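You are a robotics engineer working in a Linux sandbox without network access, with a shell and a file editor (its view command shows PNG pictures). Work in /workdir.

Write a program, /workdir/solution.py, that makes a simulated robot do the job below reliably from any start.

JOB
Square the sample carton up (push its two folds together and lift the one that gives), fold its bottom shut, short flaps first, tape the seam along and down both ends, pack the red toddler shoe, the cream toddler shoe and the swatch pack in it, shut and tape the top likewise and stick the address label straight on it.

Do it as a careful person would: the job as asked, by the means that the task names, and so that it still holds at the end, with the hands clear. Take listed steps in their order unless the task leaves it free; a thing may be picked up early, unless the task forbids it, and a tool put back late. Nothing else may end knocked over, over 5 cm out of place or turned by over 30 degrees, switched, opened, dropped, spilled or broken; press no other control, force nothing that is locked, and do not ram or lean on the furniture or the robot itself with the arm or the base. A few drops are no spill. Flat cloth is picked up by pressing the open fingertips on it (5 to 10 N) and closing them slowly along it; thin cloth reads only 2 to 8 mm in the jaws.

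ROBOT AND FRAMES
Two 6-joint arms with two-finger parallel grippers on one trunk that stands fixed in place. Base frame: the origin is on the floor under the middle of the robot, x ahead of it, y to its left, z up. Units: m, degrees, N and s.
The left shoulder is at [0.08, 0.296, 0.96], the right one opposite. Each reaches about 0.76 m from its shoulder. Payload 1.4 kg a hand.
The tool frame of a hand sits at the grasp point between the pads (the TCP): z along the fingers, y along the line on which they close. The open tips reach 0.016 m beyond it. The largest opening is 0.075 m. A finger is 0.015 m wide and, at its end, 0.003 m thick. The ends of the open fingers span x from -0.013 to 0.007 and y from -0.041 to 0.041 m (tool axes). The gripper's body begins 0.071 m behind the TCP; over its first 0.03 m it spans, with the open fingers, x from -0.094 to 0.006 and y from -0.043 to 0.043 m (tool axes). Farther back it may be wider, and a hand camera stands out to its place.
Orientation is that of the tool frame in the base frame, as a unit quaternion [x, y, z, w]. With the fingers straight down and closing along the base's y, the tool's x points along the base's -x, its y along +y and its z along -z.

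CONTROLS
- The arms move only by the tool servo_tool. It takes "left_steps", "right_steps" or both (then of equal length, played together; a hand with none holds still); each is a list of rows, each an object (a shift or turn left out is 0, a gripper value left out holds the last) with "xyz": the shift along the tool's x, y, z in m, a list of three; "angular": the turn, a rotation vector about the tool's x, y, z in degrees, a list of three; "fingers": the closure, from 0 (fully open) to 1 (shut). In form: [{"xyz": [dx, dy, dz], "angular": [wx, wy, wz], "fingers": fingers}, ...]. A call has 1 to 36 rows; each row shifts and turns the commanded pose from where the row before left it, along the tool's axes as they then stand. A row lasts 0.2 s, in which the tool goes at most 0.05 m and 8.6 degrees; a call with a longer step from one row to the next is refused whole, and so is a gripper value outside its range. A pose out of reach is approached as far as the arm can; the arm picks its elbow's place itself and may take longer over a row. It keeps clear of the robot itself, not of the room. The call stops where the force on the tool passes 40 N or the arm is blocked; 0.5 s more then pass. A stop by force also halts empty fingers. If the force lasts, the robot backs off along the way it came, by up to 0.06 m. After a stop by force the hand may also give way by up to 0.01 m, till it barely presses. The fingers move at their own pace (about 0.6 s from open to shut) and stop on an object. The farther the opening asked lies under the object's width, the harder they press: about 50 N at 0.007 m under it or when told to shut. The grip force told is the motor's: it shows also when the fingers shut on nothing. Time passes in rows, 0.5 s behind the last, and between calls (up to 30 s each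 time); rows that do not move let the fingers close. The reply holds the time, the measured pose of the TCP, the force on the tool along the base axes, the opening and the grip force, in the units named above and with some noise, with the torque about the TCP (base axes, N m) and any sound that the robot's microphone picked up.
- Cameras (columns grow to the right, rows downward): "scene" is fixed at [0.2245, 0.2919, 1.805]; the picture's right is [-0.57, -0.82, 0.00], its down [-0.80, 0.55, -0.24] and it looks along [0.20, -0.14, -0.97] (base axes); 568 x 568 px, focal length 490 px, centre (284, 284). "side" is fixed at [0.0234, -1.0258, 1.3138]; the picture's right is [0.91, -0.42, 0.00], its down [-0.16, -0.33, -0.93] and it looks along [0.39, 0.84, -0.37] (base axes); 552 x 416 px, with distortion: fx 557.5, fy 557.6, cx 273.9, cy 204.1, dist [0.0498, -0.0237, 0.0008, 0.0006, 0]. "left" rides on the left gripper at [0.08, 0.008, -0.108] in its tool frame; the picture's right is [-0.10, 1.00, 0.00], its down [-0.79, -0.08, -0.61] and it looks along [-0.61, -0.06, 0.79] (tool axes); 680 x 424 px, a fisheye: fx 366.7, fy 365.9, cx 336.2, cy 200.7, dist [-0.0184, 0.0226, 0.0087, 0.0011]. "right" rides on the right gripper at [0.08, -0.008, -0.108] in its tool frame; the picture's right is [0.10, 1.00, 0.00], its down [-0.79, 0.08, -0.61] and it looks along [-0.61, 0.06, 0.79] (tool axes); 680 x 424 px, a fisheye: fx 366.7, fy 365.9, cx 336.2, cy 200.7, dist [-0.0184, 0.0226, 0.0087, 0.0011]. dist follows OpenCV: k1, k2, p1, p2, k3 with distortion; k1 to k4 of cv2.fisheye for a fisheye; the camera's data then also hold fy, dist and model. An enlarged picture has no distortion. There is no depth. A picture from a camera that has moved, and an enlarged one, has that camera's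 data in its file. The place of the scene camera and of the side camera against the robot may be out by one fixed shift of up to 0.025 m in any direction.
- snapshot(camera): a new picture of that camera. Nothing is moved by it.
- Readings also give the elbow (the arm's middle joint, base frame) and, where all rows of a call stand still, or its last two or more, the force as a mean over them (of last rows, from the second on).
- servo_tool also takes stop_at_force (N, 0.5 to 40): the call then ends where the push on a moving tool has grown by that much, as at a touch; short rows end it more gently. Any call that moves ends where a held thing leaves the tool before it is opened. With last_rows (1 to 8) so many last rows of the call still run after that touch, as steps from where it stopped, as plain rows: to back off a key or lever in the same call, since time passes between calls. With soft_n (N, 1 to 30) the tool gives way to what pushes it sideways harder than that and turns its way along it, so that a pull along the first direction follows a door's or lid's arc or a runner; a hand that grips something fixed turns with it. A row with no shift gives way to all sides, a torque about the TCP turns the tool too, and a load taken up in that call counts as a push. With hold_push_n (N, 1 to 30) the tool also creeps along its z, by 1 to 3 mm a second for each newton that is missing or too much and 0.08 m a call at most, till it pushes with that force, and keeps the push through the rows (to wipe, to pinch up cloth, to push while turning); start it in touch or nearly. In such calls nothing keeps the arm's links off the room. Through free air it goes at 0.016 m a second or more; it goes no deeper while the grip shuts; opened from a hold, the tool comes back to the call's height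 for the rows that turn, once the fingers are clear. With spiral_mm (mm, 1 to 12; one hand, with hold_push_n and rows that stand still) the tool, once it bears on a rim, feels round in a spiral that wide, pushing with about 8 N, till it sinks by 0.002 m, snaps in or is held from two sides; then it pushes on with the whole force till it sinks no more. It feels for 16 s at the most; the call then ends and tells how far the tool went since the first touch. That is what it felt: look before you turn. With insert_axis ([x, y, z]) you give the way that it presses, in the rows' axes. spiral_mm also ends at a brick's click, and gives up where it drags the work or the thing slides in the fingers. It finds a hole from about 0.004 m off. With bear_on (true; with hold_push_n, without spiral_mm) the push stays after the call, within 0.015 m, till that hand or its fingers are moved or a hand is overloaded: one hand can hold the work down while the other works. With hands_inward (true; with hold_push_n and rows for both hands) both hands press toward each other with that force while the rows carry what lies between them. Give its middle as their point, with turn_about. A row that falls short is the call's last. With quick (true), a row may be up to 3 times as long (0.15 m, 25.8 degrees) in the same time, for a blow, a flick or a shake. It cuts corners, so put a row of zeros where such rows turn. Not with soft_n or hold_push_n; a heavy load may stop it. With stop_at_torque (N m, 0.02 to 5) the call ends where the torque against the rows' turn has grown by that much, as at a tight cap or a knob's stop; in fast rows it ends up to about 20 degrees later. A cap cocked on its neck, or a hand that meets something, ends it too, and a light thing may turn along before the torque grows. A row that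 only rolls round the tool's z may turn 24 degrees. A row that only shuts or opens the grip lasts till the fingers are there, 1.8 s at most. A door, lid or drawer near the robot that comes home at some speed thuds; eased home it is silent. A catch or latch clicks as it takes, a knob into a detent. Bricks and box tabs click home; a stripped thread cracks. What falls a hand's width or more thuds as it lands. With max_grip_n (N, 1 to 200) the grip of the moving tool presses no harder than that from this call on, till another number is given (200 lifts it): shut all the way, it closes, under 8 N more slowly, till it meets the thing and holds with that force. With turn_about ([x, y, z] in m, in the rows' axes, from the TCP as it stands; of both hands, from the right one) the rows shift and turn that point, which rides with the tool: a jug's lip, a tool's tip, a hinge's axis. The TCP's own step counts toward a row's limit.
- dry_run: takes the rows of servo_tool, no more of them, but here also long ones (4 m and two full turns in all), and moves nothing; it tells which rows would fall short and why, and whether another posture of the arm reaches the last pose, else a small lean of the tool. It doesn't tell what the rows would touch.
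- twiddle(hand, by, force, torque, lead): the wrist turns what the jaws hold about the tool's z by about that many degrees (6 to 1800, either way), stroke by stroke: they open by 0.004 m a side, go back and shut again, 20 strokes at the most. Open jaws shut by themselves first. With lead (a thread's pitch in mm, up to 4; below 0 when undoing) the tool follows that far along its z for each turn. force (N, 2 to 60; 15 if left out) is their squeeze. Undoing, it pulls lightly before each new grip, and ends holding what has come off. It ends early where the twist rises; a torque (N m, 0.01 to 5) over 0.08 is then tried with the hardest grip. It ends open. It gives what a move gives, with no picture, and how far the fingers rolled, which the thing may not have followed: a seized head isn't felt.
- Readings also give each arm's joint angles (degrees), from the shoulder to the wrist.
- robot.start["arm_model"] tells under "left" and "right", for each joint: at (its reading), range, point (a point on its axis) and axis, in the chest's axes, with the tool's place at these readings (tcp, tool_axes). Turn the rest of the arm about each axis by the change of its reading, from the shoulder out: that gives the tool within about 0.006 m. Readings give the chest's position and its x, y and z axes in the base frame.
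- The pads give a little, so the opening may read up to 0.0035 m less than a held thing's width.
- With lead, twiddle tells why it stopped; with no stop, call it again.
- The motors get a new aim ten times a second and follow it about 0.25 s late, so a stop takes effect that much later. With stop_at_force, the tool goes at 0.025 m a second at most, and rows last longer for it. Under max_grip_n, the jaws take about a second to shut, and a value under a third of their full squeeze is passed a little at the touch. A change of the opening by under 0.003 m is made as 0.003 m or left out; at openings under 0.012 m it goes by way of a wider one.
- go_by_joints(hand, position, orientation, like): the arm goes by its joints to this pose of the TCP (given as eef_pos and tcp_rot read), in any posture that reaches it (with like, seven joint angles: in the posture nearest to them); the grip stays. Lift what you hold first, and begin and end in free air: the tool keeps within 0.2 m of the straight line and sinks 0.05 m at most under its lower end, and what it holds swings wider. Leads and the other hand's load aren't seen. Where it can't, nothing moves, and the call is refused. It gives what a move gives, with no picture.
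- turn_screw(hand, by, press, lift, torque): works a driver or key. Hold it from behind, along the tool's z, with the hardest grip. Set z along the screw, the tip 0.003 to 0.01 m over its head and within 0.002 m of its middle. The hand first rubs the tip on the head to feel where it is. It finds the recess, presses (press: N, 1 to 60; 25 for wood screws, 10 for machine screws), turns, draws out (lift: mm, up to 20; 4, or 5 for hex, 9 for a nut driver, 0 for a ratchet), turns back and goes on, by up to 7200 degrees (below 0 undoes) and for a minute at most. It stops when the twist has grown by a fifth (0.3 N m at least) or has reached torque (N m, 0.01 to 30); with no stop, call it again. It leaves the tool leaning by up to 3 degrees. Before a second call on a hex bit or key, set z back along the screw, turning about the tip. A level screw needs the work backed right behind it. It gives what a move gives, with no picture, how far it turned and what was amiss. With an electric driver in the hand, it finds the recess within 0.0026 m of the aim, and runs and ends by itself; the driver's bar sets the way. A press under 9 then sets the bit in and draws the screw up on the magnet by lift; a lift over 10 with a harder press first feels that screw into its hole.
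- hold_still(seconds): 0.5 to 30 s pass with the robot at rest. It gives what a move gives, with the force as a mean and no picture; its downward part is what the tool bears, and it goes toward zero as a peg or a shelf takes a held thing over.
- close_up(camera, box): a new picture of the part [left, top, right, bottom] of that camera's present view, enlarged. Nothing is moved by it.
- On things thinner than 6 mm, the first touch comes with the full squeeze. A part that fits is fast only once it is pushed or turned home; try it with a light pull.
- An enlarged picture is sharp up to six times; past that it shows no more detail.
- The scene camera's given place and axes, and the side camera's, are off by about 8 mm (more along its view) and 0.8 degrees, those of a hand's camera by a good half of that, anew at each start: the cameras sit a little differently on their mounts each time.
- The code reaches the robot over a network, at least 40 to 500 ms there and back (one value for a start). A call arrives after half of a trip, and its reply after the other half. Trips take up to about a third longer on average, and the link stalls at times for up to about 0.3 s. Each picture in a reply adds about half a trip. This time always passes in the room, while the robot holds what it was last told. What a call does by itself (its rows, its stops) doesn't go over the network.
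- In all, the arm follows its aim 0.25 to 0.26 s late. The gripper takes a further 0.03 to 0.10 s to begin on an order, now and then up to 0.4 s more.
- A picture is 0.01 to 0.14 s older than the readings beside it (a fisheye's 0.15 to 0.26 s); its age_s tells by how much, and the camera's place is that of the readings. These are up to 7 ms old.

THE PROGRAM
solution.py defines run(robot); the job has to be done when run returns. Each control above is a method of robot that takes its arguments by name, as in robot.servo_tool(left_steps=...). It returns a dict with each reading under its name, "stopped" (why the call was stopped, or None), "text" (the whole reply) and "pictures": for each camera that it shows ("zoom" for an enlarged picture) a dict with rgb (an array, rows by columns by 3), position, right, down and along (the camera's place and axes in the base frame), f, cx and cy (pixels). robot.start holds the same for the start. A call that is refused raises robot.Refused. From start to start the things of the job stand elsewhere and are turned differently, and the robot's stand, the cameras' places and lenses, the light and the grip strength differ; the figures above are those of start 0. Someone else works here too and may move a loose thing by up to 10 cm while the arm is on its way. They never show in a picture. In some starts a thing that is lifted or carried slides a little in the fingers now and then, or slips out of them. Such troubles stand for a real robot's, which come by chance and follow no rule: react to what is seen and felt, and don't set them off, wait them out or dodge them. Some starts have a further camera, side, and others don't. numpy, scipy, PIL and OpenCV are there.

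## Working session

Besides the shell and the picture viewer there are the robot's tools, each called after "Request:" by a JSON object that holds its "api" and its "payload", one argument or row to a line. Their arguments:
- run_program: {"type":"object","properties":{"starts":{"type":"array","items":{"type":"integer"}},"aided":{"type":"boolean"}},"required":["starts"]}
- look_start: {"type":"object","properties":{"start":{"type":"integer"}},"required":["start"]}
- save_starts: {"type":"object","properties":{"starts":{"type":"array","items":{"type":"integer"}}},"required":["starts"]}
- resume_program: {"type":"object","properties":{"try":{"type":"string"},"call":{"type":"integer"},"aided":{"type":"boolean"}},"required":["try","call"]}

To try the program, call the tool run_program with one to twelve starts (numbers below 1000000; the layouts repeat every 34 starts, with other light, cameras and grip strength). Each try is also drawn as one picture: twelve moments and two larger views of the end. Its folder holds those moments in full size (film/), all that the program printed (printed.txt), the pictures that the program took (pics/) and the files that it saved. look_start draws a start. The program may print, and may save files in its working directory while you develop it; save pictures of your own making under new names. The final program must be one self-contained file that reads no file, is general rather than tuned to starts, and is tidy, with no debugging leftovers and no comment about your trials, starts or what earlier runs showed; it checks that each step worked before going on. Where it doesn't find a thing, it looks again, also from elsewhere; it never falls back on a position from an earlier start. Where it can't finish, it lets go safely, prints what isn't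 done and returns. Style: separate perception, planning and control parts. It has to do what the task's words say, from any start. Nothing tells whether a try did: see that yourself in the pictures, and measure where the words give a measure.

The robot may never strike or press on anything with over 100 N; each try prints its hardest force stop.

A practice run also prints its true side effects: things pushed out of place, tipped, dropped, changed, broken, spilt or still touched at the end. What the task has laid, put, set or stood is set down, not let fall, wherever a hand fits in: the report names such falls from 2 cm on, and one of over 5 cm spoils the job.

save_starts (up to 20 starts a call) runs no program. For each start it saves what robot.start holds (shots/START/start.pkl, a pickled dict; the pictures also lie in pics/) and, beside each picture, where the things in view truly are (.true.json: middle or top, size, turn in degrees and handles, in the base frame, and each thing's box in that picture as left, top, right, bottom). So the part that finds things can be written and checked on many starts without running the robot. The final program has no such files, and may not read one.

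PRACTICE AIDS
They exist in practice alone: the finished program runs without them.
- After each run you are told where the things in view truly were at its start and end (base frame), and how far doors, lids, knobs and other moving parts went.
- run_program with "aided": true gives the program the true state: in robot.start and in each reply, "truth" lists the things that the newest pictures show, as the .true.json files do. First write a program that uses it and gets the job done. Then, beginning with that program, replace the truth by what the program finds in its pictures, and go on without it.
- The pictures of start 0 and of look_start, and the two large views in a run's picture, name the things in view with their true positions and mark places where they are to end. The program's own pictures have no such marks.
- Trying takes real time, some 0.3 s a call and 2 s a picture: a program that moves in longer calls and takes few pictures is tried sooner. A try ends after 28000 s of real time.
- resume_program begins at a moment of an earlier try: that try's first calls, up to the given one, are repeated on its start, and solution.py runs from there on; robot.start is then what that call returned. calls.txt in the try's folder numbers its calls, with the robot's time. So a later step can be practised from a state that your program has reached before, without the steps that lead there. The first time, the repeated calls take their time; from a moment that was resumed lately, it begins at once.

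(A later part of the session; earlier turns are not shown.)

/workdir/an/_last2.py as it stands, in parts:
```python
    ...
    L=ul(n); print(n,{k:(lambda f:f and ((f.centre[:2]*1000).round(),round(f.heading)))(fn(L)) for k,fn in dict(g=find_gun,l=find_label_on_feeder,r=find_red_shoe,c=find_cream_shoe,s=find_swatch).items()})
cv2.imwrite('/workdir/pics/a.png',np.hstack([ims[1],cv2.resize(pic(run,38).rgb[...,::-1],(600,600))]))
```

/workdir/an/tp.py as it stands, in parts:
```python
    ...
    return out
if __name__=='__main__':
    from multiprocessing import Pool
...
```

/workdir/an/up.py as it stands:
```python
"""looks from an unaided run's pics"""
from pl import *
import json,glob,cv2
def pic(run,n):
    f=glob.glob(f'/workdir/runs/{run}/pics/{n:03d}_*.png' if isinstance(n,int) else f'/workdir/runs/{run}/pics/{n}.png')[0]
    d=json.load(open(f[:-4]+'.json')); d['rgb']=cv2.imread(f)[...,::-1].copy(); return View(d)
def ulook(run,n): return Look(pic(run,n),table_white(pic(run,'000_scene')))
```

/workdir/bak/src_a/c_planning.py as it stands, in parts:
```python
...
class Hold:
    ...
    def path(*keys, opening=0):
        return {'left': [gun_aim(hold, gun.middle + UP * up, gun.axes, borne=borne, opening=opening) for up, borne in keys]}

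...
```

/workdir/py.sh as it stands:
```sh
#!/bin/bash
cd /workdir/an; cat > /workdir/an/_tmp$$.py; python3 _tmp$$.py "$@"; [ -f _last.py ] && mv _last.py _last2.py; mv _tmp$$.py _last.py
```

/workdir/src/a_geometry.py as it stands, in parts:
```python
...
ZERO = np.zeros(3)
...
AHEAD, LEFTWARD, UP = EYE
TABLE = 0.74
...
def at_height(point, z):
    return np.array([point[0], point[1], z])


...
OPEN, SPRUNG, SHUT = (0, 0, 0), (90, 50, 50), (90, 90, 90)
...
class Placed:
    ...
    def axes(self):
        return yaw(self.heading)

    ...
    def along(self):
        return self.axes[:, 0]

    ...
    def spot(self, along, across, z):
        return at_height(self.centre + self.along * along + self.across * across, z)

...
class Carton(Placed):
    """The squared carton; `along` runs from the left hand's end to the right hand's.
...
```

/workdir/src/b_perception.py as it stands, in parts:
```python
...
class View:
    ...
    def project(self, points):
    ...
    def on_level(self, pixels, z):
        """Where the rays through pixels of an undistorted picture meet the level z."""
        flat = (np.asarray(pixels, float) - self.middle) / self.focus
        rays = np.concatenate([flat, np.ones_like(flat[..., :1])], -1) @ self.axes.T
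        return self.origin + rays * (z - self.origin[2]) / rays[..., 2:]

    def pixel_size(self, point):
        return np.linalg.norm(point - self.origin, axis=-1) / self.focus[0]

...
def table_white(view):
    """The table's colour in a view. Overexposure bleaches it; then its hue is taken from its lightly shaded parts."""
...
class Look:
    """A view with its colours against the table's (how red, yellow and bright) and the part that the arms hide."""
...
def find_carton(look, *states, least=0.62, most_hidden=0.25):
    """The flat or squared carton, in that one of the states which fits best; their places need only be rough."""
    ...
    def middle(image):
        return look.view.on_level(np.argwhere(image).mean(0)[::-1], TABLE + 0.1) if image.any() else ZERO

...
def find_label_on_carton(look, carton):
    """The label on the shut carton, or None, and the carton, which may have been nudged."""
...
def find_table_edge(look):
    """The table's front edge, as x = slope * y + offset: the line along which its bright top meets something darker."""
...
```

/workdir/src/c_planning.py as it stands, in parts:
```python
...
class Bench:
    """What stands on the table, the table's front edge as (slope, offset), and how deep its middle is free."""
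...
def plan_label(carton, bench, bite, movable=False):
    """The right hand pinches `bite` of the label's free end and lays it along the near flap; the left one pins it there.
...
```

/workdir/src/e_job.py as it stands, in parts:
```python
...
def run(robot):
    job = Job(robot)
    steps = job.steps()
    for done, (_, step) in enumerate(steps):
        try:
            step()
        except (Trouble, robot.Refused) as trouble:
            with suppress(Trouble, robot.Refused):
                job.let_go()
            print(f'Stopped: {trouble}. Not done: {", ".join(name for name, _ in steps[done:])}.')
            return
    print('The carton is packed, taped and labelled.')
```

```bash
cd /workdir && grep -n "def zoom" -A22 src/*.py | head -40; cat > an/legs.py <<'E'
"""legs.py RUN starts.. -> for unaided runs: rectified top and camera-facing end wall of the shut carton after each strip"""
from up import *
import sys,os
from multiprocessing import Pool
def rect(view,origin,u,v,w,h):
    g=np.stack(np.meshgrid(np.linspace(0,1,w),np.linspace(0,1,h)),-1)
    p=view.project(origin+g[...,:1]*u+g[...,1:]*v).astype(np.float32)
    im=cv2.remap(view.rgb,p[...,0],p[...,1],cv2.INTER_LINEAR).astype(float)
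    return (im*150/np.median(im[...,0])).clip(0,255).astype(np.uint8)
def one(run):
    out=[]; white=table_white(pic(run,'000_scene'))
    for f in sorted(glob.glob(f'/workdir/runs/{run}/pics/*_zoom.png')):
        n=int(os.path.basename(f).split('_')[0])
        if n<100: continue
        v=pic(run,n); c=v.on_level(v.middle,TABLE+0.1); r=v.pixel_size(c)*v.rgb.shape[0]/2
        if not 0.185<r<0.235: continue
        look=Look(v,white)
        if look.brown[200:360,200:360].mean()<0.9: continue
        best=None
        for lower in (OPEN,SHUT):
            s=Carton(ZERO,-100,SHUT,lower); s=replace(s,centre=at_height(v.on_level(v.middle,s.middle[2]),TABLE))
            if (lower==OPEN)!=(len([o for o in out])<2 or n<out[1][0]+60): continue
            best=find_carton(look,s,most_hidden=1)
        if not best: continue
        k=best; sg=np.sign((v.origin-k.centre)@k.along)
        top=rect(v,k.spot(-.13,.095,k.top),k.along*.26,-k.across*.19,170,124)
        end=rect(v,k.spot(sg*.124,-.095,k.top+.01),k.across*.19,-UP*.125,170,124)
        im=np.hstack([top,end])[...,::-1].copy(); cv2.putText(im,f'{run[9:]}:{n} {"L" if sg<0 else "R"}',(3,13),0,.42,(0,255,255),1); out.append((n,im))
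    return [im for _,im in out]
if __name__=='__main__':
    rows=Pool(2).map(one,[f'{sys.argv[1]}_start{s}' for s in sys.argv[2:]]); m=max(map(len,rows)); print([len(r) for r in rows])
    z=np.zeros((124,340,3),np.uint8)
    cv2.imwrite('/workdir/pics/a.png',np.vstack([np.hstack(r+[z]*(m-len(r))) for r in rows]))
E
cd an && time python3 legs.py 086 172 173 174 175 176 177 178 179 180 181
```

```text
src/b_perception.py:562:    def zoom(self, centre, radius, balls):
src/b_perception.py-563-        view = self._righted(self.scene)
src/b_perception.py-564-        middle, half = view.project(centre), radius / view.pixel_size(centre)
src/b_perception.py-565-        size = np.array(view.rgb.shape[1::-1])
src/b_perception.py-566-        box = np.r_[np.clip(middle - half, 0, size - 20), np.clip(middle + half, 20, size)].round().astype(int)
src/b_perception.py-567-        return Look(self._righted(View(self.robot.close_up(camera='scene', box=box.tolist())['pictures']['zoom'])), self.white, balls)
src/b_perception.py-568-
src/b_perception.py-569-    def as_read(self, hand):
src/b_perception.py-570-        """A hand camera's look, from where the readings put it."""
src/b_perception.py-571-        view = View(self.robot.snapshot(camera=hand)['pictures'][hand])
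src/b_perception.py-572-        return Look(view, table_white(view))
src/b_perception.py-573-
src/b_perception.py-574-    def hand_view(self, hand, pose, read_pose):
src/b_perception.py-575-        (tcp, axes), (read_tcp, read_axes), (slide, twist) = pose, read_pose, self.mount_error[hand]
src/b_perception.py-576-        view = View(self.robot.snapshot(camera=hand)['pictures'][hand])
src/b_perception.py-577-        return view.placed(tcp + axes @ (read_axes.T @ (view.origin - read_tcp) + slide), axes @ twist @ read_axes.T @ view.axes)
src/b_perception.py-578-
src/b_perception.py-579-    @staticmethod
src/b_perception.py-580-    def from_above(view):
src/b_perception.py-581-        """A hand camera's look, redrawn as if that camera looked straight down."""
src/b_perception.py-582-        down = View(dict(rgb=view.rgb, position=view.origin, right=-LEFTWARD, down=-AHEAD, along=-UP, f=420, cx=360, cy=360))
src/b_perception.py-583-        pixels = view.project(down.on_level(np.indices((720, 720)).T, TABLE))
src/b_perception.py-584-        down.rgb = cv2.remap(view.rgb, pixels.astype(np.float32), None, cv2.INTER_LINEAR)
[1, 4, 4, 4, 4, 4, 4, 4, 4, 4]
real	0m15.217s
user	0m20.887s
sys	0m0.877s
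```

View /workdir/pics/a.png

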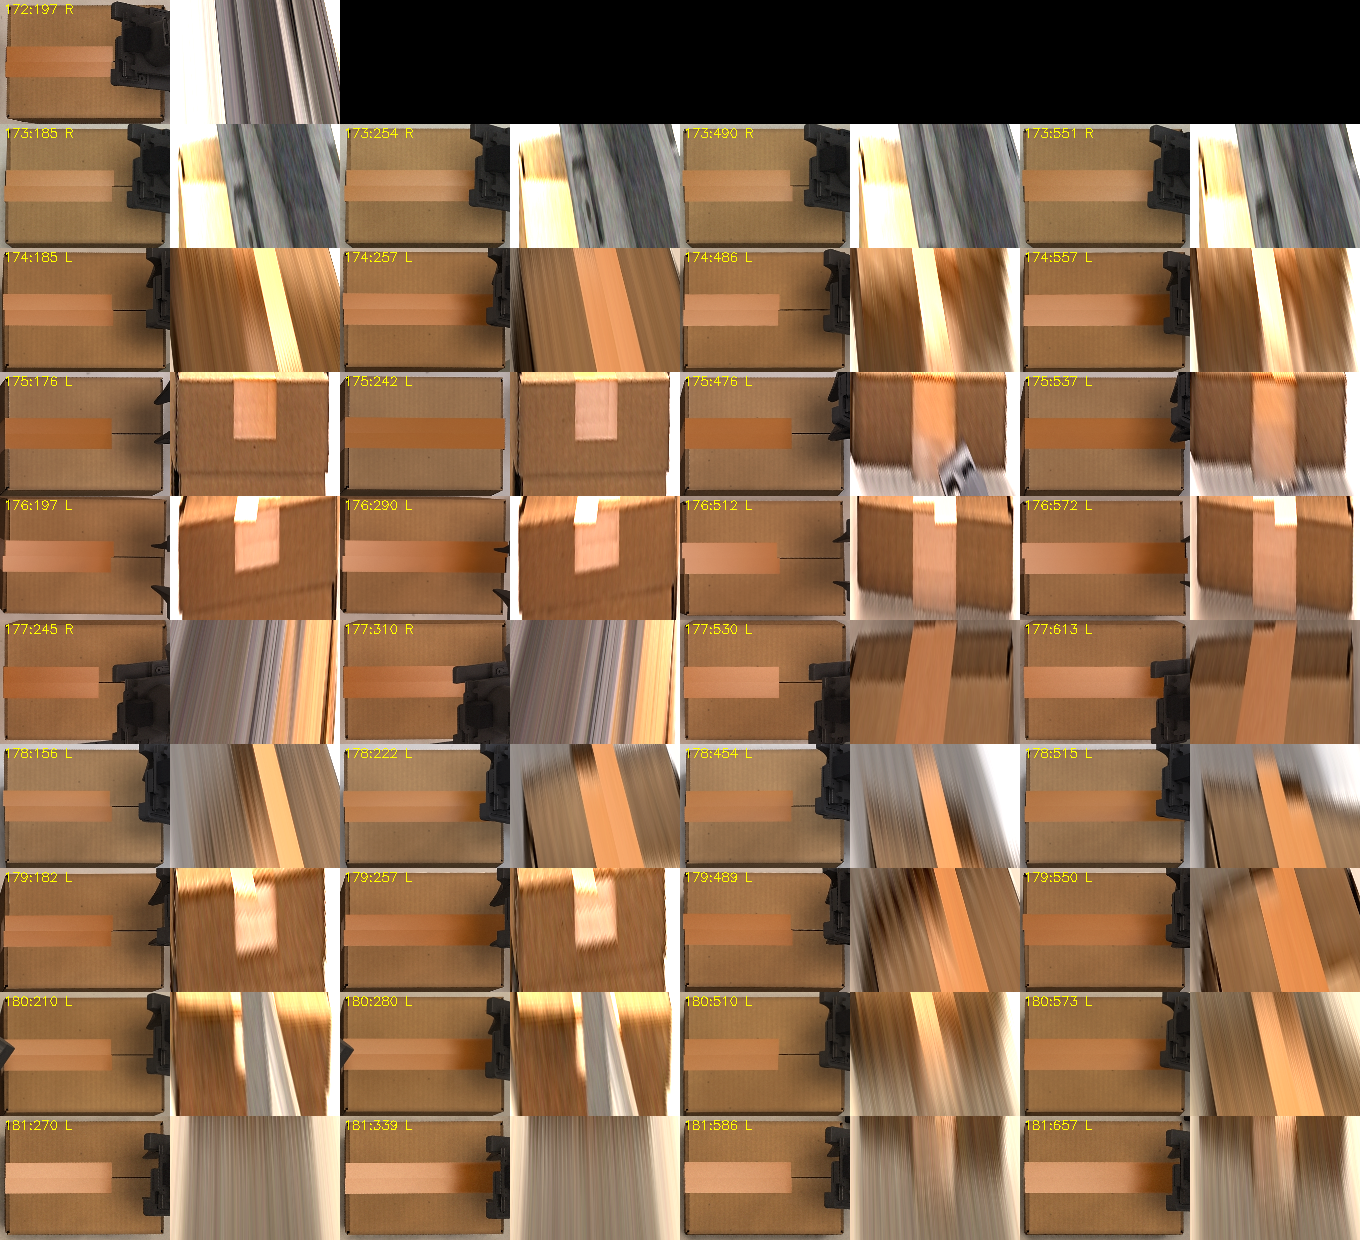

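```bash
cd /workdir && ./py.sh <<'E'
import cv2,numpy as np
ims=[]
for s in (162,166,172,173,174,175,176,177,178,179,180,181):
    im=cv2.imread(f'/workdir/runs/086_start{s}/film.png'); h,w=im.shape[:2]
    c=cv2.resize(im[h-400:,w//2:],(560,350),interpolation=cv2.INTER_AREA); cv2.putText(c,str(s),(4,20),0,.7,(0,255,0),2); ims.append(c)
cv2.imwrite('/workdir/pics/a.png',np.vstack([np.hstack(ims[i:i+3]) for i in range(0,12,3)]))
E
cat > an/lab2.py <<'E'
"""label angle against the carton in the last pictures of unaided runs"""
from up import *
import sys,os
from multiprocessing import Pool
def one(run):
    if 'labelled' not in open(f'/workdir/runs/{run}/printed.txt').read(): return None
    white=table_white(pic(run,'000_scene')); N=[int(os.path.basename(f).split('_')[0]) for f in glob.glob(f'/workdir/runs/{run}/pics/*_zoom.png')]
    k=None; out=[]
    for n in sorted(N)[::-1][:12]:
        v=pic(run,n); look=Look(v,white)
        if k is None:
            s=Carton(ZERO,-105,SHUT,SHUT); k=find_carton(look,replace(s,centre=at_height(v.on_level(v.middle,s.middle[2]),TABLE)))
            if not k: return None
        if np.linalg.norm((v.on_level(v.middle,k.middle[2])-k.centre)[:2])>.12: break
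        l,k=find_label_on_carton(look,k)
        out.append((n,None if not l else (l.heading-k.heading,*((l.centre-k.centre)@k.axes)[:2]*1000,k.heading)))
    return out[::-1]
if __name__=='__main__':
    R=[os.path.basename(d) for r in sys.argv[1:] for d in sorted(glob.glob(f'/workdir/runs/{r}_start*'))]
    for r,o in zip(R,Pool(2).map(one,R)):
        if o: print(r[:3],r[9:],' | '.join('%d -'%n if not x else '%d %.1f (%.0f,%.0f)'%(n,*x[:3]) for n,x in o), 'h %.0f'%o[-1][1][3] if o[-1][1] else '')
E
cd an; python3 lab2.py 078 083 086
```

```text
078 154 588 - | 606 - | 629 - | 630 - | 633 - | 644 - | 646 5.4 (1,-26) | 649 1.9 (-3,-38) | 659 -2.1 (-0,-42) | 666 -2.4 (-0,-43) | 668 -2.4 (-0,-43) | 670 -2.0 (-0,-42) h -117
083 165 525 - | 527 - | 545 - | 568 - | 569 - | 571 - | 584 - | 586 0.7 (-6,-39) | 599 -0.9 (-4,-40) | 607 -0.4 (-31,-57) | 609 -0.9 (-4,-40) | 611 -0.8 (-4,-40) h -123
083 171 543 - | 552 - | 554 - | 572 - | 595 - | 596 - | 598 - | 612 - | 614 2.0 (1,-33) | 625 4.3 (-1,-33) | 632 - | 634 4.3 (-0,-33) h -120
086 173 508 - | 525 - | 550 - | 551 - | 553 - | 563 - | 579 - | 581 0.5 (-26,-37) | 593 -0.3 (-19,-44) | 600 - | 602 -0.4 (-18,-45) | 604 -0.3 (-18,-44) h -77
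```

View /workdir/pics/a.png

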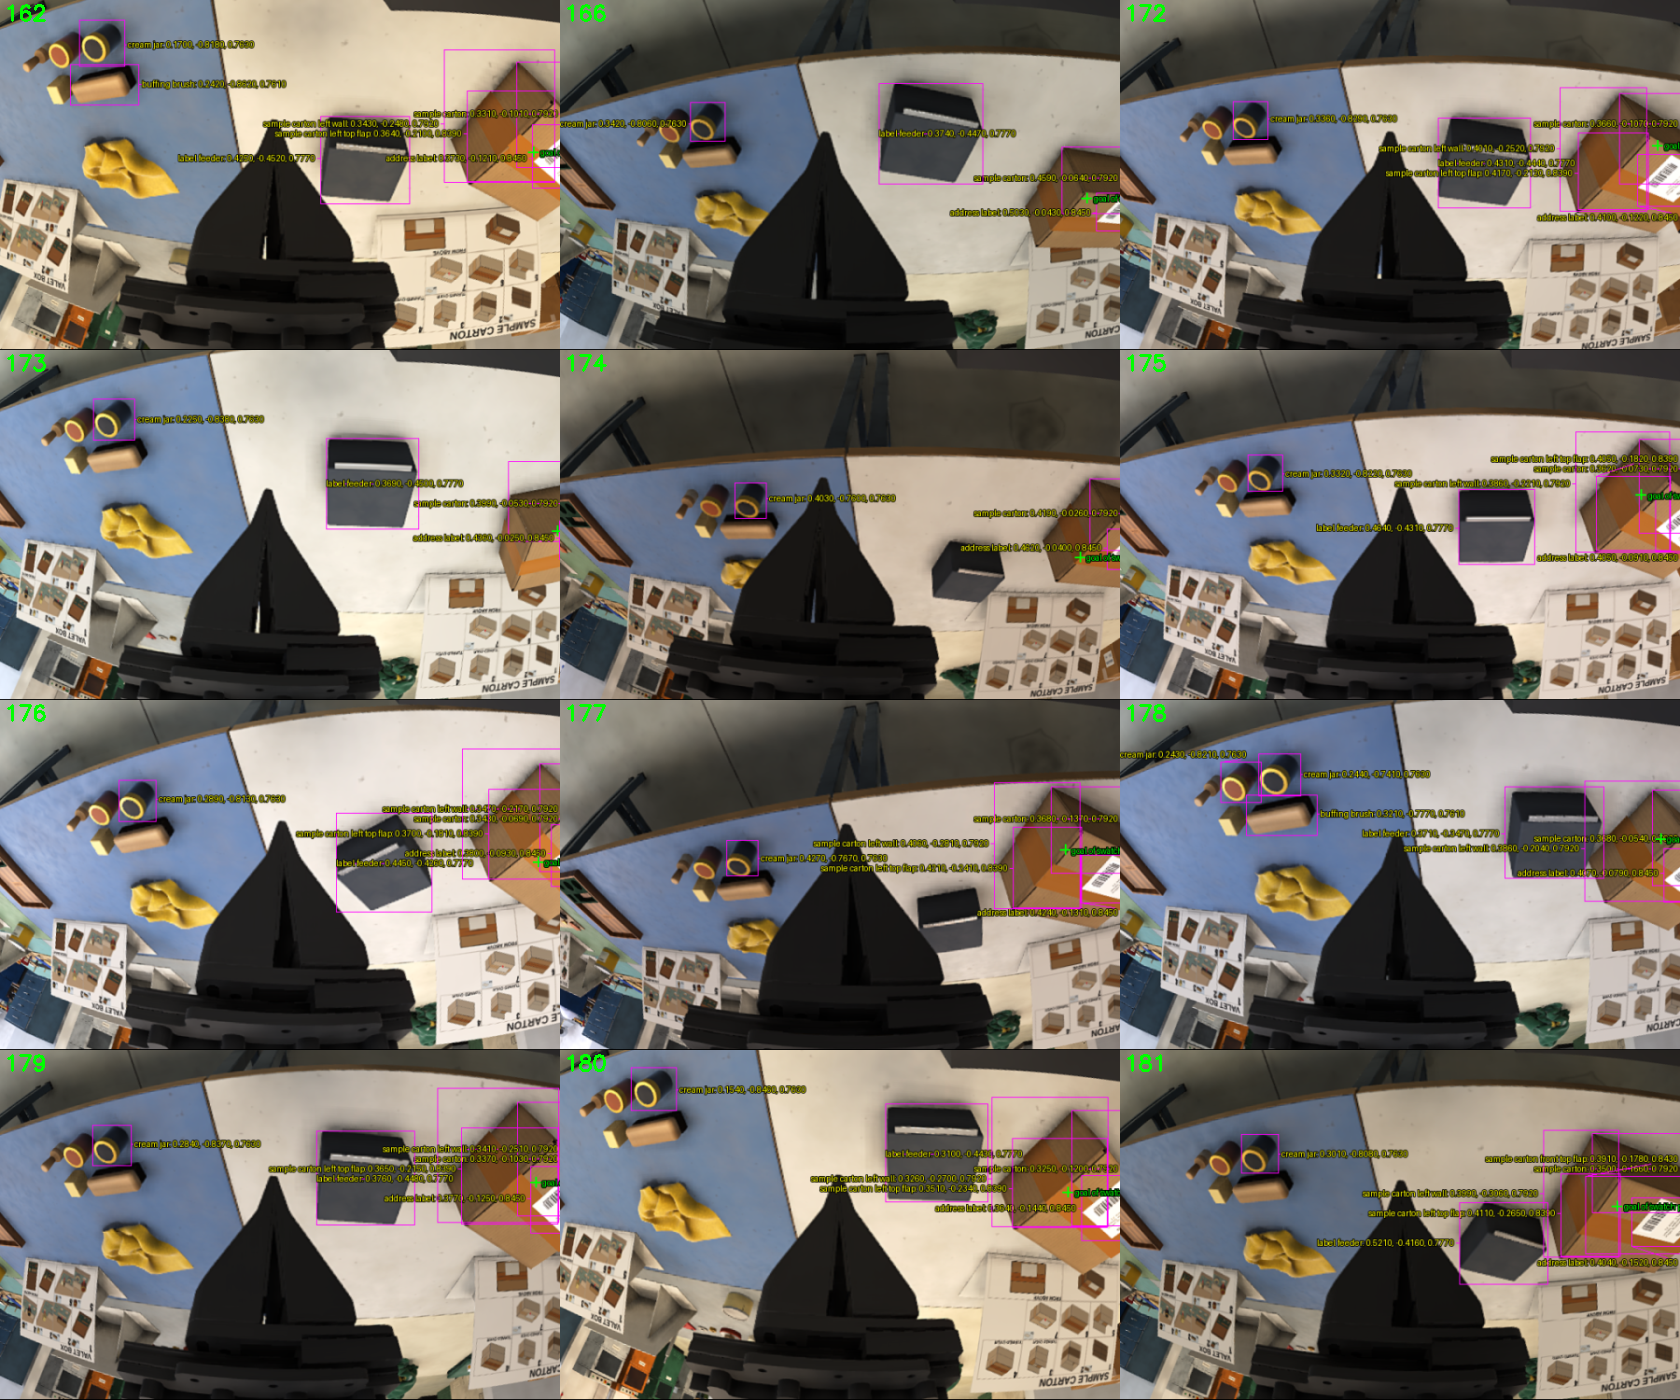

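```bash
cd /workdir/an && sed -i 's/v\.on_level(v\.middle,/v.on_level(np.array(v.rgb.shape[1::-1])\/2,/g' lab2.py legs.py && sed -i "s/'%d -'%n if not x else //; s/for n,x in o)/for n,x in o if x)/" lab2.py && python3 lab2.py 078 083 086
```

```text
078 148 560 2.5 (7,-39) | 563 0.6 (-1,-40) | 575 -0.0 (-3,-42) | 585 -0.2 (-3,-42) | 587 0.0 (-3,-42) h -119
078 150 633 5.1 (3,-43) | 636 0.7 (1,-38) | 648 -1.3 (-1,-41) | 655 -1.2 (-1,-42) | 657 -1.2 (-1,-42) | 660 -1.4 (-1,-42) h -119
078 152 591 2.8 (-0,-36) | 603 0.3 (-5,-38) | 612 0.3 (-6,-38) | 614 0.2 (-6,-38) h -120
078 153 618 1.8 (5,-48) | 621 0.3 (-1,-36) | 632 -1.7 (-0,-38) | 640 -1.7 (0,-38) | 642 -1.7 (-0,-38) h -115
078 154 646 5.4 (1,-26) | 649 0.8 (-2,-39) | 659 -2.4 (-0,-42) | 666 -2.5 (-0,-43) | 668 -2.4 (-0,-43) | 670 -2.0 (-0,-42) h -117
078 155 730 -4.3 (6,-37) | 733 -1.4 (2,-41) | 746 -5.0 (-1,-37) | 753 -4.9 (-2,-37) | 755 -4.8 (-1,-37) | 757 -4.9 (-1,-37) h -122
078 156 562 -10.2 (20,-29) | 565 -1.8 (-4,-26) | 569 -6.7 (-13,-50) | 572 -10.1 (-8,-47) | 584 -3.8 (-4,-44) | 590 -3.9 (-4,-44) | 593 -3.8 (-4,-44) h -75
078 157 662 5.9 (9,-38) | 665 0.7 (3,-39) | 676 -2.6 (-2,-43) | 683 4.5 (-1,-48) | 685 -2.1 (-2,-44) | 687 -2.2 (-2,-44) h -110
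078 158 565 9.0 (-3,-38) | 568 6.3 (-12,-38) | 579 1.0 (-12,-37) | 585 0.8 (-13,-37) | 588 0.9 (-12,-36) h -122
078 159 636 0.9 (17,-42) | 648 1.3 (15,-43) | 657 1.2 (14,-43) | 659 1.3 (15,-43) h -124
083 161 655 -5.4 (-12,-43) | 659 -2.5 (-7,-38) | 671 -2.4 (-7,-38) | 679 -2.5 (-7,-38) | 681 -2.5 (-7,-38) h -74
083 163 590 6.4 (9,-28) | 593 2.8 (-2,-38) | 605 -2.6 (-4,-44) | 613 -2.6 (-4,-44) | 616 -2.5 (-4,-44) h -116
083 164 577 2.2 (7,-38) | 580 -3.5 (-32,-38) | 592 -2.8 (-35,-41) | 601 -3.1 (-35,-42) | 603 -3.1 (-35,-42) h -106
083 165 586 0.7 (-6,-39) | 599 -0.9 (-4,-40) | 607 -0.4 (-31,-57) | 609 -0.9 (-4,-40) | 611 -0.8 (-4,-40) h -123
083 167 602 3.7 (10,-41) | 605 0.4 (-3,-36) | 618 -4.5 (-2,-40) | 624 -4.6 (-2,-40) | 626 -4.7 (-2,-40) h -118
083 168 566 4.2 (1,-39) | 569 0.6 (-6,-37) | 581 -1.9 (-8,-42) | 588 -2.3 (-8,-43) | 591 -2.0 (-7,-42) | 593 -1.9 (-8,-42) h -122
083 169 588 2.7 (-23,-52) | 591 -1.0 (-10,-40) | 603 0.2 (-2,-46) | 611 -0.3 (-2,-46) | 613 0.0 (-2,-46) | 615 -0.8 (-2,-46) h -93
083 170 583 5.4 (15,-34) | 586 0.5 (1,-38) | 598 -3.7 (-2,-43) | 606 -4.2 (-2,-44) | 608 -3.8 (-2,-44) h -107
083 171 614 2.0 (1,-33) | 625 4.3 (-1,-33) | 634 4.3 (-0,-33) h -120
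086 162 619 2.5 (-1,-35) | 622 -0.3 (-0,-37) | 635 -2.6 (-3,-41) | 643 -3.3 (-4,-43) | 645 -2.5 (-3,-42) h -120
086 166 618 0.8 (-43,-41) | 621 -2.3 (-30,-44) | 634 -3.0 (-27,-48) | 642 -3.1 (-27,-49) | 644 -3.0 (-27,-48) | 646 -3.0 (-27,-48) h -99
086 172 581 3.6 (1,-35) | 584 -1.8 (3,-45) | 597 -0.7 (-1,-40) | 605 -0.4 (-1,-40) | 607 -0.7 (-1,-40) h -112
086 173 581 0.5 (-26,-36) | 593 -0.2 (-19,-44) | 602 -0.3 (-18,-45) | 604 -0.3 (-19,-44) h -77
086 174 575 0.4 (3,-42) | 588 -0.9 (3,-43) | 595 -1.1 (3,-43) | 597 -1.1 (2,-43) | 599 -0.9 (3,-43) h -105
086 175 555 5.3 (12,-39) | 558 0.5 (-1,-38) | 569 -4.2 (-3,-41) | 575 -4.3 (-3,-41) | 577 -4.1 (-3,-41) h -117
086 176 590 -0.5 (1,-39) | 602 0.5 (1,-43) | 610 -0.0 (1,-43) | 612 0.5 (0,-43) h -124
086 177 632 -3.0 (2,-41) | 635 0.5 (-26,-39) | 647 2.2 (-24,-37) | 655 2.1 (-24,-37) | 657 2.1 (-24,-37) h -111
086 178 534 8.2 (5,-48) | 537 1.6 (3,-42) | 541 -0.1 (2,-41) | 552 -1.9 (3,-42) | 558 -2.3 (3,-42) | 560 -1.8 (3,-42) | 562 -1.8 (3,-42) h -118
086 179 563 11.6 (5,-37) | 566 3.8 (-1,-40) | 578 1.6 (-3,-42) | 585 1.3 (-4,-42) | 587 1.3 (-3,-42) | 589 1.6 (-4,-42) h -124
086 180 587 8.6 (3,-42) | 591 4.0 (-2,-41) | 603 1.5 (-3,-43) | 609 1.0 (-3,-43) | 611 1.5 (-3,-43) | 613 1.5 (-3,-43) h -125
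086 181 674 -2.5 (2,-38) | 677 0.2 (-28,-37) | 689 -0.4 (-28,-37) | 698 -0.5 (-28,-37) | 700 -0.4 (-28,-37) h -106
```

```bash
cd /workdir/an && cat > lab3.py <<'E'
from lab2 import *
import pickle
def two(run):
    o=one(run)
    if not o: return None
    white=table_white(pic(run,'000_scene')); N=sorted(int(os.path.basename(f).split('_')[0]) for f in glob.glob(f'/workdir/runs/{run}/pics/*_zoom.png'))
    first=[n for n,x in o if x][0]; look=Look(pic(run,N[-1]),white); v=look.view
    s=Carton(ZERO,-105,SHUT,SHUT); k=find_carton(look,replace(s,centre=at_height(v.on_level(np.array(v.rgb.shape[1::-1])/2,s.middle[2]),TABLE)))
    things={}
    for name,f in (('label',find_label_on_feeder),('gun',find_gun)):
        for n in [n for n in N if n<first][::-1][:14]:
            t=f(Look(pic(run,n),white))
            if t: things[name]=t; break
    if len(things)<2: return None
    b=Bench(find_table_edge(Look(pic(run,'000_scene'),white)),things)
    st=plan_label(k,b,0.011); a=st.phases['grasp']['right'][0]; l=things['label']; z=a.axes[:,2]
    skew=np.degrees(np.arctan2(np.cross(-l.along,z)[2],-l.along@z)); z2=st.phases['touch']['right'][0].axes[:,2]
    return run,skew,np.degrees(np.arcsin(-z[2])),np.degrees(np.arcsin(-z2[2])),np.sign(a.axes[2,1]),st.result(k).heading-k.heading,[(n,x) for n,x in o if x]
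if __name__=='__main__':
    R=[os.path.basename(d) for r in sys.argv[1:] for d in sorted(glob.glob(f'/workdir/runs/{r}_start*'))]
    D=[d for d in Pool(2).map(two,R) if d]; pickle.dump(D,open('lab3.pkl','wb'))
    for r,skew,dip,ld,flip,want,o in sorted(D,key=lambda d:d[1]):
        i=max(j for j in range(len(o)) if j==0 or all(o[m+1][0]-o[m][0]<6 for m in range(j)))
        print(r[:3],r[9:],'skew %4.0f dip %2.0f %2.0f flip %2d want %4.1f | first %5.1f last %5.1f end %5.1f twist %5.1f'%(skew,dip,ld,flip,want,o[0][1][0],o[i][1][0],o[-1][1][0],o[-1][1][0]-o[i][1][0]),'shift %3.0f %3.0f'%(o[-1][1][1]-o[i][1][1],o[-1][1][2]-o[i][1][2]),'h %.0f'%o[-1][1][3])
E
time python3 lab3.py 078 083 086; cat fake2.py | head -30
```

```text
086 173 skew  -95 dip 14 28 flip  1 want  0.0 | first   0.5 last   0.5 end  -0.3 twist  -0.8 shift   7  -8 h -77
086 166 skew  -74 dip  8 30 flip  1 want -1.4 | first   0.8 last  -2.3 end  -3.0 twist  -0.7 shift   2  -4 h -99
078 156 skew  -60 dip  8 30 flip  1 want -5.0 | first -10.2 last -10.1 end  -3.8 twist   6.3 shift   4   3 h -75
083 161 skew  -24 dip 22 36 flip  1 want -3.7 | first  -5.4 last  -2.5 end  -2.5 twist  -0.0 shift  -1  -0 h -74
078 155 skew  -21 dip 24 39 flip  1 want -2.6 | first  -4.3 last  -1.4 end  -4.9 twist  -3.5 shift  -3   4 h -122
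086 181 skew   -9 dip 41 30 flip  1 want -0.3 | first  -2.5 last   0.2 end  -0.4 twist  -0.6 shift   0  -0 h -106
083 164 skew   -6 dip 39 30 flip  1 want -0.1 | first   2.2 last  -3.5 end  -3.1 twist   0.4 shift  -3  -3 h -106
086 174 skew   -4 dip 18 30 flip  1 want -0.0 | first   0.4 last   0.4 end  -0.9 twist  -1.3 shift  -0  -1 h -105
086 176 skew   -3 dip 15 32 flip  1 want -0.0 | first  -0.5 last  -0.5 end   0.5 twist   1.1 shift  -1  -3 h -124
083 165 skew   -0 dip 17 33 flip  1 want -0.0 | first   0.7 last   0.7 end  -0.8 twist  -1.5 shift   2  -1 h -123
086 177 skew   -0 dip 15 30 flip  1 want  0.0 | first  -3.0 last   0.5 end   2.1 twist   1.7 shift   1   1 h -111
083 167 skew    0 dip 15 30 flip  1 want  0.0 | first   3.7 last   0.4 end  -4.7 twist  -5.1 shift   1  -3 h -118
086 179 skew    0 dip 41 42 flip  1 want  0.0 | first  11.6 last   3.8 end   1.6 twist  -2.2 shift  -2  -2 h -124
083 168 skew    3 dip 15 30 flip  1 want  0.0 | first   4.2 last   0.6 end  -1.9 twist  -2.4 shift  -1  -5 h -122
086 175 skew    3 dip 22 32 flip  1 want  0.0 | first   5.3 last   0.5 end  -4.1 twist  -4.6 shift  -2  -3 h -117
083 169 skew    3 dip 29 32 flip  1 want  0.0 | first   2.7 last  -1.0 end  -0.8 twist   0.1 shift   8  -6 h -93
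078 154 skew    5 dip 31 30 flip  1 want  0.0 | first   5.4 last   0.8 end  -2.0 twist  -2.8 shift   2  -4 h -117
078 150 skew    7 dip 27 30 flip  1 want  0.1 | first   5.1 last   0.7 end  -1.4 twist  -2.1 shift  -2  -3 h -119
086 178 skew    8 dip 42 30 flip  1 want  0.2 | first   8.2 last  -0.1 end  -1.8 twist  -1.7 shift   1  -1 h -118
086 180 skew    9 dip 37 30 flip  1 want  0.2 | first   8.6 last   4.0 end   1.5 twist  -2.5 shift  -1  -2 h -125
083 171 skew    9 dip 23 31 flip  1 want  0.3 | first   2.0 last   2.0 end   4.3 twist   2.3 shift  -2   0 h -120
078 153 skew    9 dip 21 30 flip  1 want  0.3 | first   1.8 last   0.3 end  -1.7 twist  -2.0 shift   1  -2 h -115
078 157 skew   11 dip 29 30 flip  1 want  0.5 | first   5.9 last   0.7 end  -2.2 twist  -2.9 shift  -4  -5 h -110
078 159 skew   12 dip 18 30 flip  1 want  0.6 | first   0.9 last   0.9 end   1.3 twist   0.5 shift  -2  -1 h -124
078 148 skew   12 dip 16 30 flip  1 want  0.7 | first   2.5 last   0.6 end   0.0 twist  -0.5 shift  -2  -2 h -119
083 170 skew   15 dip 16 30 flip  1 want  1.0 | first   5.4 last   0.5 end  -3.8 twist  -4.2 shift  -3  -6 h -107
086 172 skew   16 dip 22 30 flip  1 want  1.3 | first   3.6 last  -1.8 end  -0.7 twist   1.1 shift  -4   5 h -112
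086 162 skew   18 dip 20 30 flip  1 want  1.8 | first   2.5 last  -0.3 end  -2.5 twist  -2.2 shift  -3  -5 h -120
078 152 skew   20 dip 18 30 flip  1 want  2.4 | first   2.8 last   2.8 end   0.2 twist  -2.6 shift  -5  -2 h -120
083 163 skew   22 dip 18 30 flip  1 want  3.1 | first   6.4 last   2.8 end  -2.5 twist  -5.3 shift  -2  -7 h -116
078 158 skew   27 dip 24 34 flip  1 want  4.6 | first   9.0 last   6.3 end   0.9 twist  -5.4 shift  -0   2 h -122
"""dry check of the job with an ideal robot and ideal sight"""
from pl import *
import pl as PL
m=src('a','b','c','d','e'); from scipy.spatial.transform import Rotation as Rot
def one(n):
    flat,bench=layout(n); cv=lambda o:getattr(m,type(o).__name__)(o.centre,o.heading); out=[]
    class Fake:
        class Refused(Exception): pass
        def __init__(s): s.start=pickle.load(open(f'/workdir/shots/{n}/start.pkl','rb')); s.r=dict(s.start,text='heard rip',stopped=None); s.calls=0
        def servo_tool(s,**kw):
            for h in SIDE:
                p=np.array(s.r[h+'_eef_pos']); R=Rot.from_quat(s.r[h+'_tcp_rot'])
                for row in kw.get(h+'_steps',[]):
                    p=p+R.apply(row.get('xyz',[0,0,0])); R=R*Rot.from_rotvec(np.radians(row.get('angular',[0,0,0])))
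                    if 'fingers' in row: s.r[h+'_grip_width']=(1-row['fingers'])*.075 or {25:.04,200:.02}.get(kw.get('max_grip_n'),0)
                s.r[h+'_eef_pos']=p; s.r[h+'_tcp_rot']=R.as_quat(); s.r[h+'_joint angles']=np.insert(inverse(h,p,R.as_matrix())[0],2,0)
            s.calls+=1; s.r['time']+=.8+.2*len(kw.get('left_steps') or kw['right_steps']); return dict(s.r)
        def hold_still(s,seconds): s.r['time']+=seconds; return dict(s.r)
    r=Fake(); m.JOINT_FRICTION=m.JOINT_FRICTION*0; m.JOINT_STIFFNESS=m.JOINT_STIFFNESS*0+1e3; j=m.Job(r)
    def sc(e,*a): j.carton=e
    j.see_carton=sc; j.see_thing=lambda n,*a:j.bench.things[n]; j.look=lambda *a:None; m.find_label_on_carton=lambda l,c:(m.label_on(c,0),c); m.find_label_on_feeder=lambda l:None; j.hand_view=lambda h:None; m.is_background=lambda v:False; m.find_held_gun=lambda *a:(0,m.ZERO); m.find_carton=lambda *a,**k:None; m.taped=lambda *a:[True]*12; j.holds=lambda *a:True; j.long_flap_angles=lambda:j.carton.upper[1:]
    fr=M.find_route; hd=m.Job.handle
    def h2(s):
        if s.strain>1.1: out.append('[handle %.1f]'%s.strain)
        if 'squeeze' in s.phases and s.result.lying==j.carton.lying:
            mid=lambda q:sum(s.phases['work'][h][int(round(q*8))].point for h in m.SIDE)/2; w=np.r_[(s.result.centre-j.carton.centre)[:2],s.result.heading-j.carton.heading]; g=np.min([j.bench.room_for(j.carton.moved(*w*k)) for k in np.linspace(0,1,9)],0)
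            ds={k:min(b.distance(m.edge_points([j.carton.moved(*(mid(q)-mid(0))[:2],w[2]*q).block((-.12,.12),(-.085,.085),.02,.075)])).min() for b in v.boxes() for q in np.linspace(0,1,9)) for k,v in j.bench.things.items()}; k=min(ds,key=ds.get); out.extend(['[%s %d: %s h%d + %s]'%(k,ds[k]*1000,(j.carton.centre[:2]*1000).round(),j.carton.heading,(w*(1000,1000,1)).round())]*int(ds[k]<.016)); out.extend(['[edge %d]'%(g[0]*1000)]*int(g[0]<-.04))
        hd(j,s)
    j.handle=h2
    def r2(p):
real	0m47.873s
user	1m26.339s
sys	0m2.284s
```

```bash
cd /workdir && grep -n "def plan_long_flaps" -B2 -A62 src/c_planning.py; cat v.sh; grep '=== ' runs/085_start164/trace.txt; grep -l "long flap stands" runs/0[678]*/printed.txt
```

```text
528-
529-
530:def plan_long_flaps(carton, bench, movable=False):
531-    """Both long flaps are folded at once, over short flaps that stay down."""
532-    def build(carton, left_pitch, right_pitch, left_lean, right_lean, along):
533-        def aim(hand, *key):
534-            return long_flap_aim(carton, hand, *of_hand(hand, (left_pitch, left_lean), (right_pitch, right_lean)), along, *key)
535-
536-        phases = {'come': both(aim, (0, 0, 0.03, 0.1), (0, 0, 0.029, 0.062)),
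537-                  'work': both(aim, *LONG_FLAP_FORCES),
538-                  'ease': both(aim, (75, 2), (50, 0), (30, 0)),
539-                  'go': both(aim, (20, 0, 0.01, 0.085))}
540-        gaps = gap_to_boxes(balls_at('right', phases['come']['right']), carton.boxes()) - 0.002
541-        return Stroke(phases, gaps=gaps, result=replace(carton, upper=SPRUNG))
542-
543-    return tune(build, carton, bench, movable, along=(0, 0, 0.012, 2), **{**LONG_FLAP_POSTURES, 'right_pitch': (0, 12, 28, 2)})
544-
545-
546-def second_flap_stroke(carton, left_pitch, right_pitch, left_lean, right_lean):
547-    """One hand bears on the long flap that is further down, which keeps the carton still while the other hand folds the second."""
548-    _, near, far = carton.upper
549-    (bearer, folder), first = ('left', 'right') if near > far else ('right', 'left'), max(near, far)
550-
551-    def aim(hand, *key):
552-        posture = of_hand(hand, (left_pitch, left_lean), (right_pitch, right_lean))
553-        return long_flap_aim(carton, hand, *posture, 0.035 if hand == bearer else -0.005, *key)
554-
555-    def bear(angle, force, against=ZERO):
556-        return replace(aim(bearer, angle, 0, 0.006, 0.06), push=-UP * force - 0.6 * at_height(against, 0))
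557-
558-    folding = [aim(folder, *key) for key in LONG_FLAP_FORCES]
559-    phases = {'come over': {bearer: [bear(first - 8, 0).shifted(UP * up) for up in (0.05, 0.02)]},
560-              'press': {bearer: [bear(first, 0), bear(60, 8), bear(75, 11), bear(90, 18)]},
561-              'come round': {folder: [aim(folder, 0, 0, 0.03, 0.1), aim(folder, 0, 0, 0.025, 0.062)]},
562-              'fold': {folder: folding, bearer: [bear(90, 18, aim.push) for aim in folding]},
563-              'ease': both(aim, (90, 6), (75, 2), (50, 0), (30, 0)),
564-              'go': both(aim, (20, 0, 0.01, 0.085))}
565-    sweep = [box for angle in (30, 50, 70) for box in replace(carton, upper=(90, *of_hand(folder, (angle, 90), (90, angle)))).boxes()
566-             if box.centre[2] > carton.top]
567-    return Stroke(phases, gaps=gap_to_boxes(balls_at(bearer, phases['press'][bearer][-1:]), sweep), result=replace(carton, upper=SPRUNG))
568-
569-
570-def plan_second_flap(carton, bench, movable=False):
571-    return tune(second_flap_stroke, carton, bench, movable, **LONG_FLAP_POSTURES)
572-
573-
574-def astride_aim(carton, hand, lean, along, angle, press=0.0, hold=0.0, gap=0.0, back=0.0):
575-    """The lower fingertip stays on one spot of the short flap and the upper pad on the far flap's edge, for neither slides."""
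576-    depth = 0.0565
577-    tip = carton.spot(0, WIDTH / 2 - 0.0355, carton.rim - 0.003)
578-    edge, folding = carton.on_flap(carton.across, angle, FLAP, 0)
579-    span = math.sqrt(np.sum((edge - tip) ** 2) - depth ** 2)
580-    pitch = heading_of(((edge - tip)[2], (tip - edge) @ carton.across)) + heading_of((depth, span))
581-    axes, down = hand_axes(carton, hand, pitch, lean, 90), turn(carton.along, pitch) @ -UP
582-    opening = min(span - 0.002 + gap, FULL_OPENING)
583-    upper = LEFTWARD * np.sign(axes[2, 1]) * opening / 2
584-    push = -UP * np.interp(angle, (30, 60), (6, 4.5)) - carton.across * np.interp(angle, (0, 10, 18, 32), (0, 1.6, 1.6, 0.3))
585-    return Aim(edge - folding * gap - SIDE[hand] * carton.along * along - axes[:, 2] * back, axes, opening, push * press,
586-               OUTER_CORNER + upper - axes.T @ down * depth, -hold, OUTER_CORNER - upper)
587-
588-
589-def plan_straddle(carton, bench, movable=False):
590-    """For short flaps that spring up: the lower fingertips hold them down while the closing jaws fold the far flap over them.
591-    Then the right hand takes that flap over, and the left one folds the near flap."""
592-    def build(carton, last, lean, along, **postures):
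#!/bin/bash
# v.sh RUN START STEP [exclude regex] : compact trace of one step
sed -n "/=== $3 /,/=== $(($3+1)) /p" /workdir/runs/$1_start$2/trace.txt | grep -Ev "pic |settle|follow|come\.|===${4:+|$4}" | sed -E 's/ b:[-0-9,]*//g; s/ +[0-9]+s / /; s/ t-?[0-9]+ w[0-9]+//; s/fold\.//; s/ +/ /g; s/ 79[123]\]/]/; s/tape_left_half/T/; s/lay_strip/L/; s/take2\.//' | awk '{k=""; if(match($0,/ c\[[^]]*\] h-?[0-9]*/)){k=substr($0,RSTART,RLENGTH); if(k==p) $0=substr($0,1,RSTART-1) substr($0,RSTART+RLENGTH); p=k} if(match($0,/ t:[-0-9,]*/)){k=substr($0,RSTART,RLENGTH); if(k==q) $0=substr($0,1,RSTART-1) substr($0,RSTART+RLENGTH); q=k} print}' | cut -c1-${W:-100}
=== 0 find the things (call 0, real 0s)
=== 1 square the carton up (call 32, real 44s)
=== 2 stand it bottom up (call 50, real 118s)
=== 3 fold the short bottom flaps (call 64, real 152s)
=== 4 fold the long bottom flaps (call 81, real 207s)
runs/060_start96/printed.txt
runs/062_start89/printed.txt
runs/064_start98/printed.txt
runs/065_start107/printed.txt
runs/067_start115/printed.txt
runs/067_start116/printed.txt
runs/068_start116/printed.txt
runs/072_start133/printed.txt
runs/078_start151/printed.txt
runs/078_start153/printed.txt
runs/078_start157/printed.txt
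runs/082_start150/printed.txt
runs/083_start160/printed.txt
runs/083_start164/printed.txt
runs/085_start164/printed.txt
runs/086_start177/printed.txt
runs/086_start180/printed.txt
```

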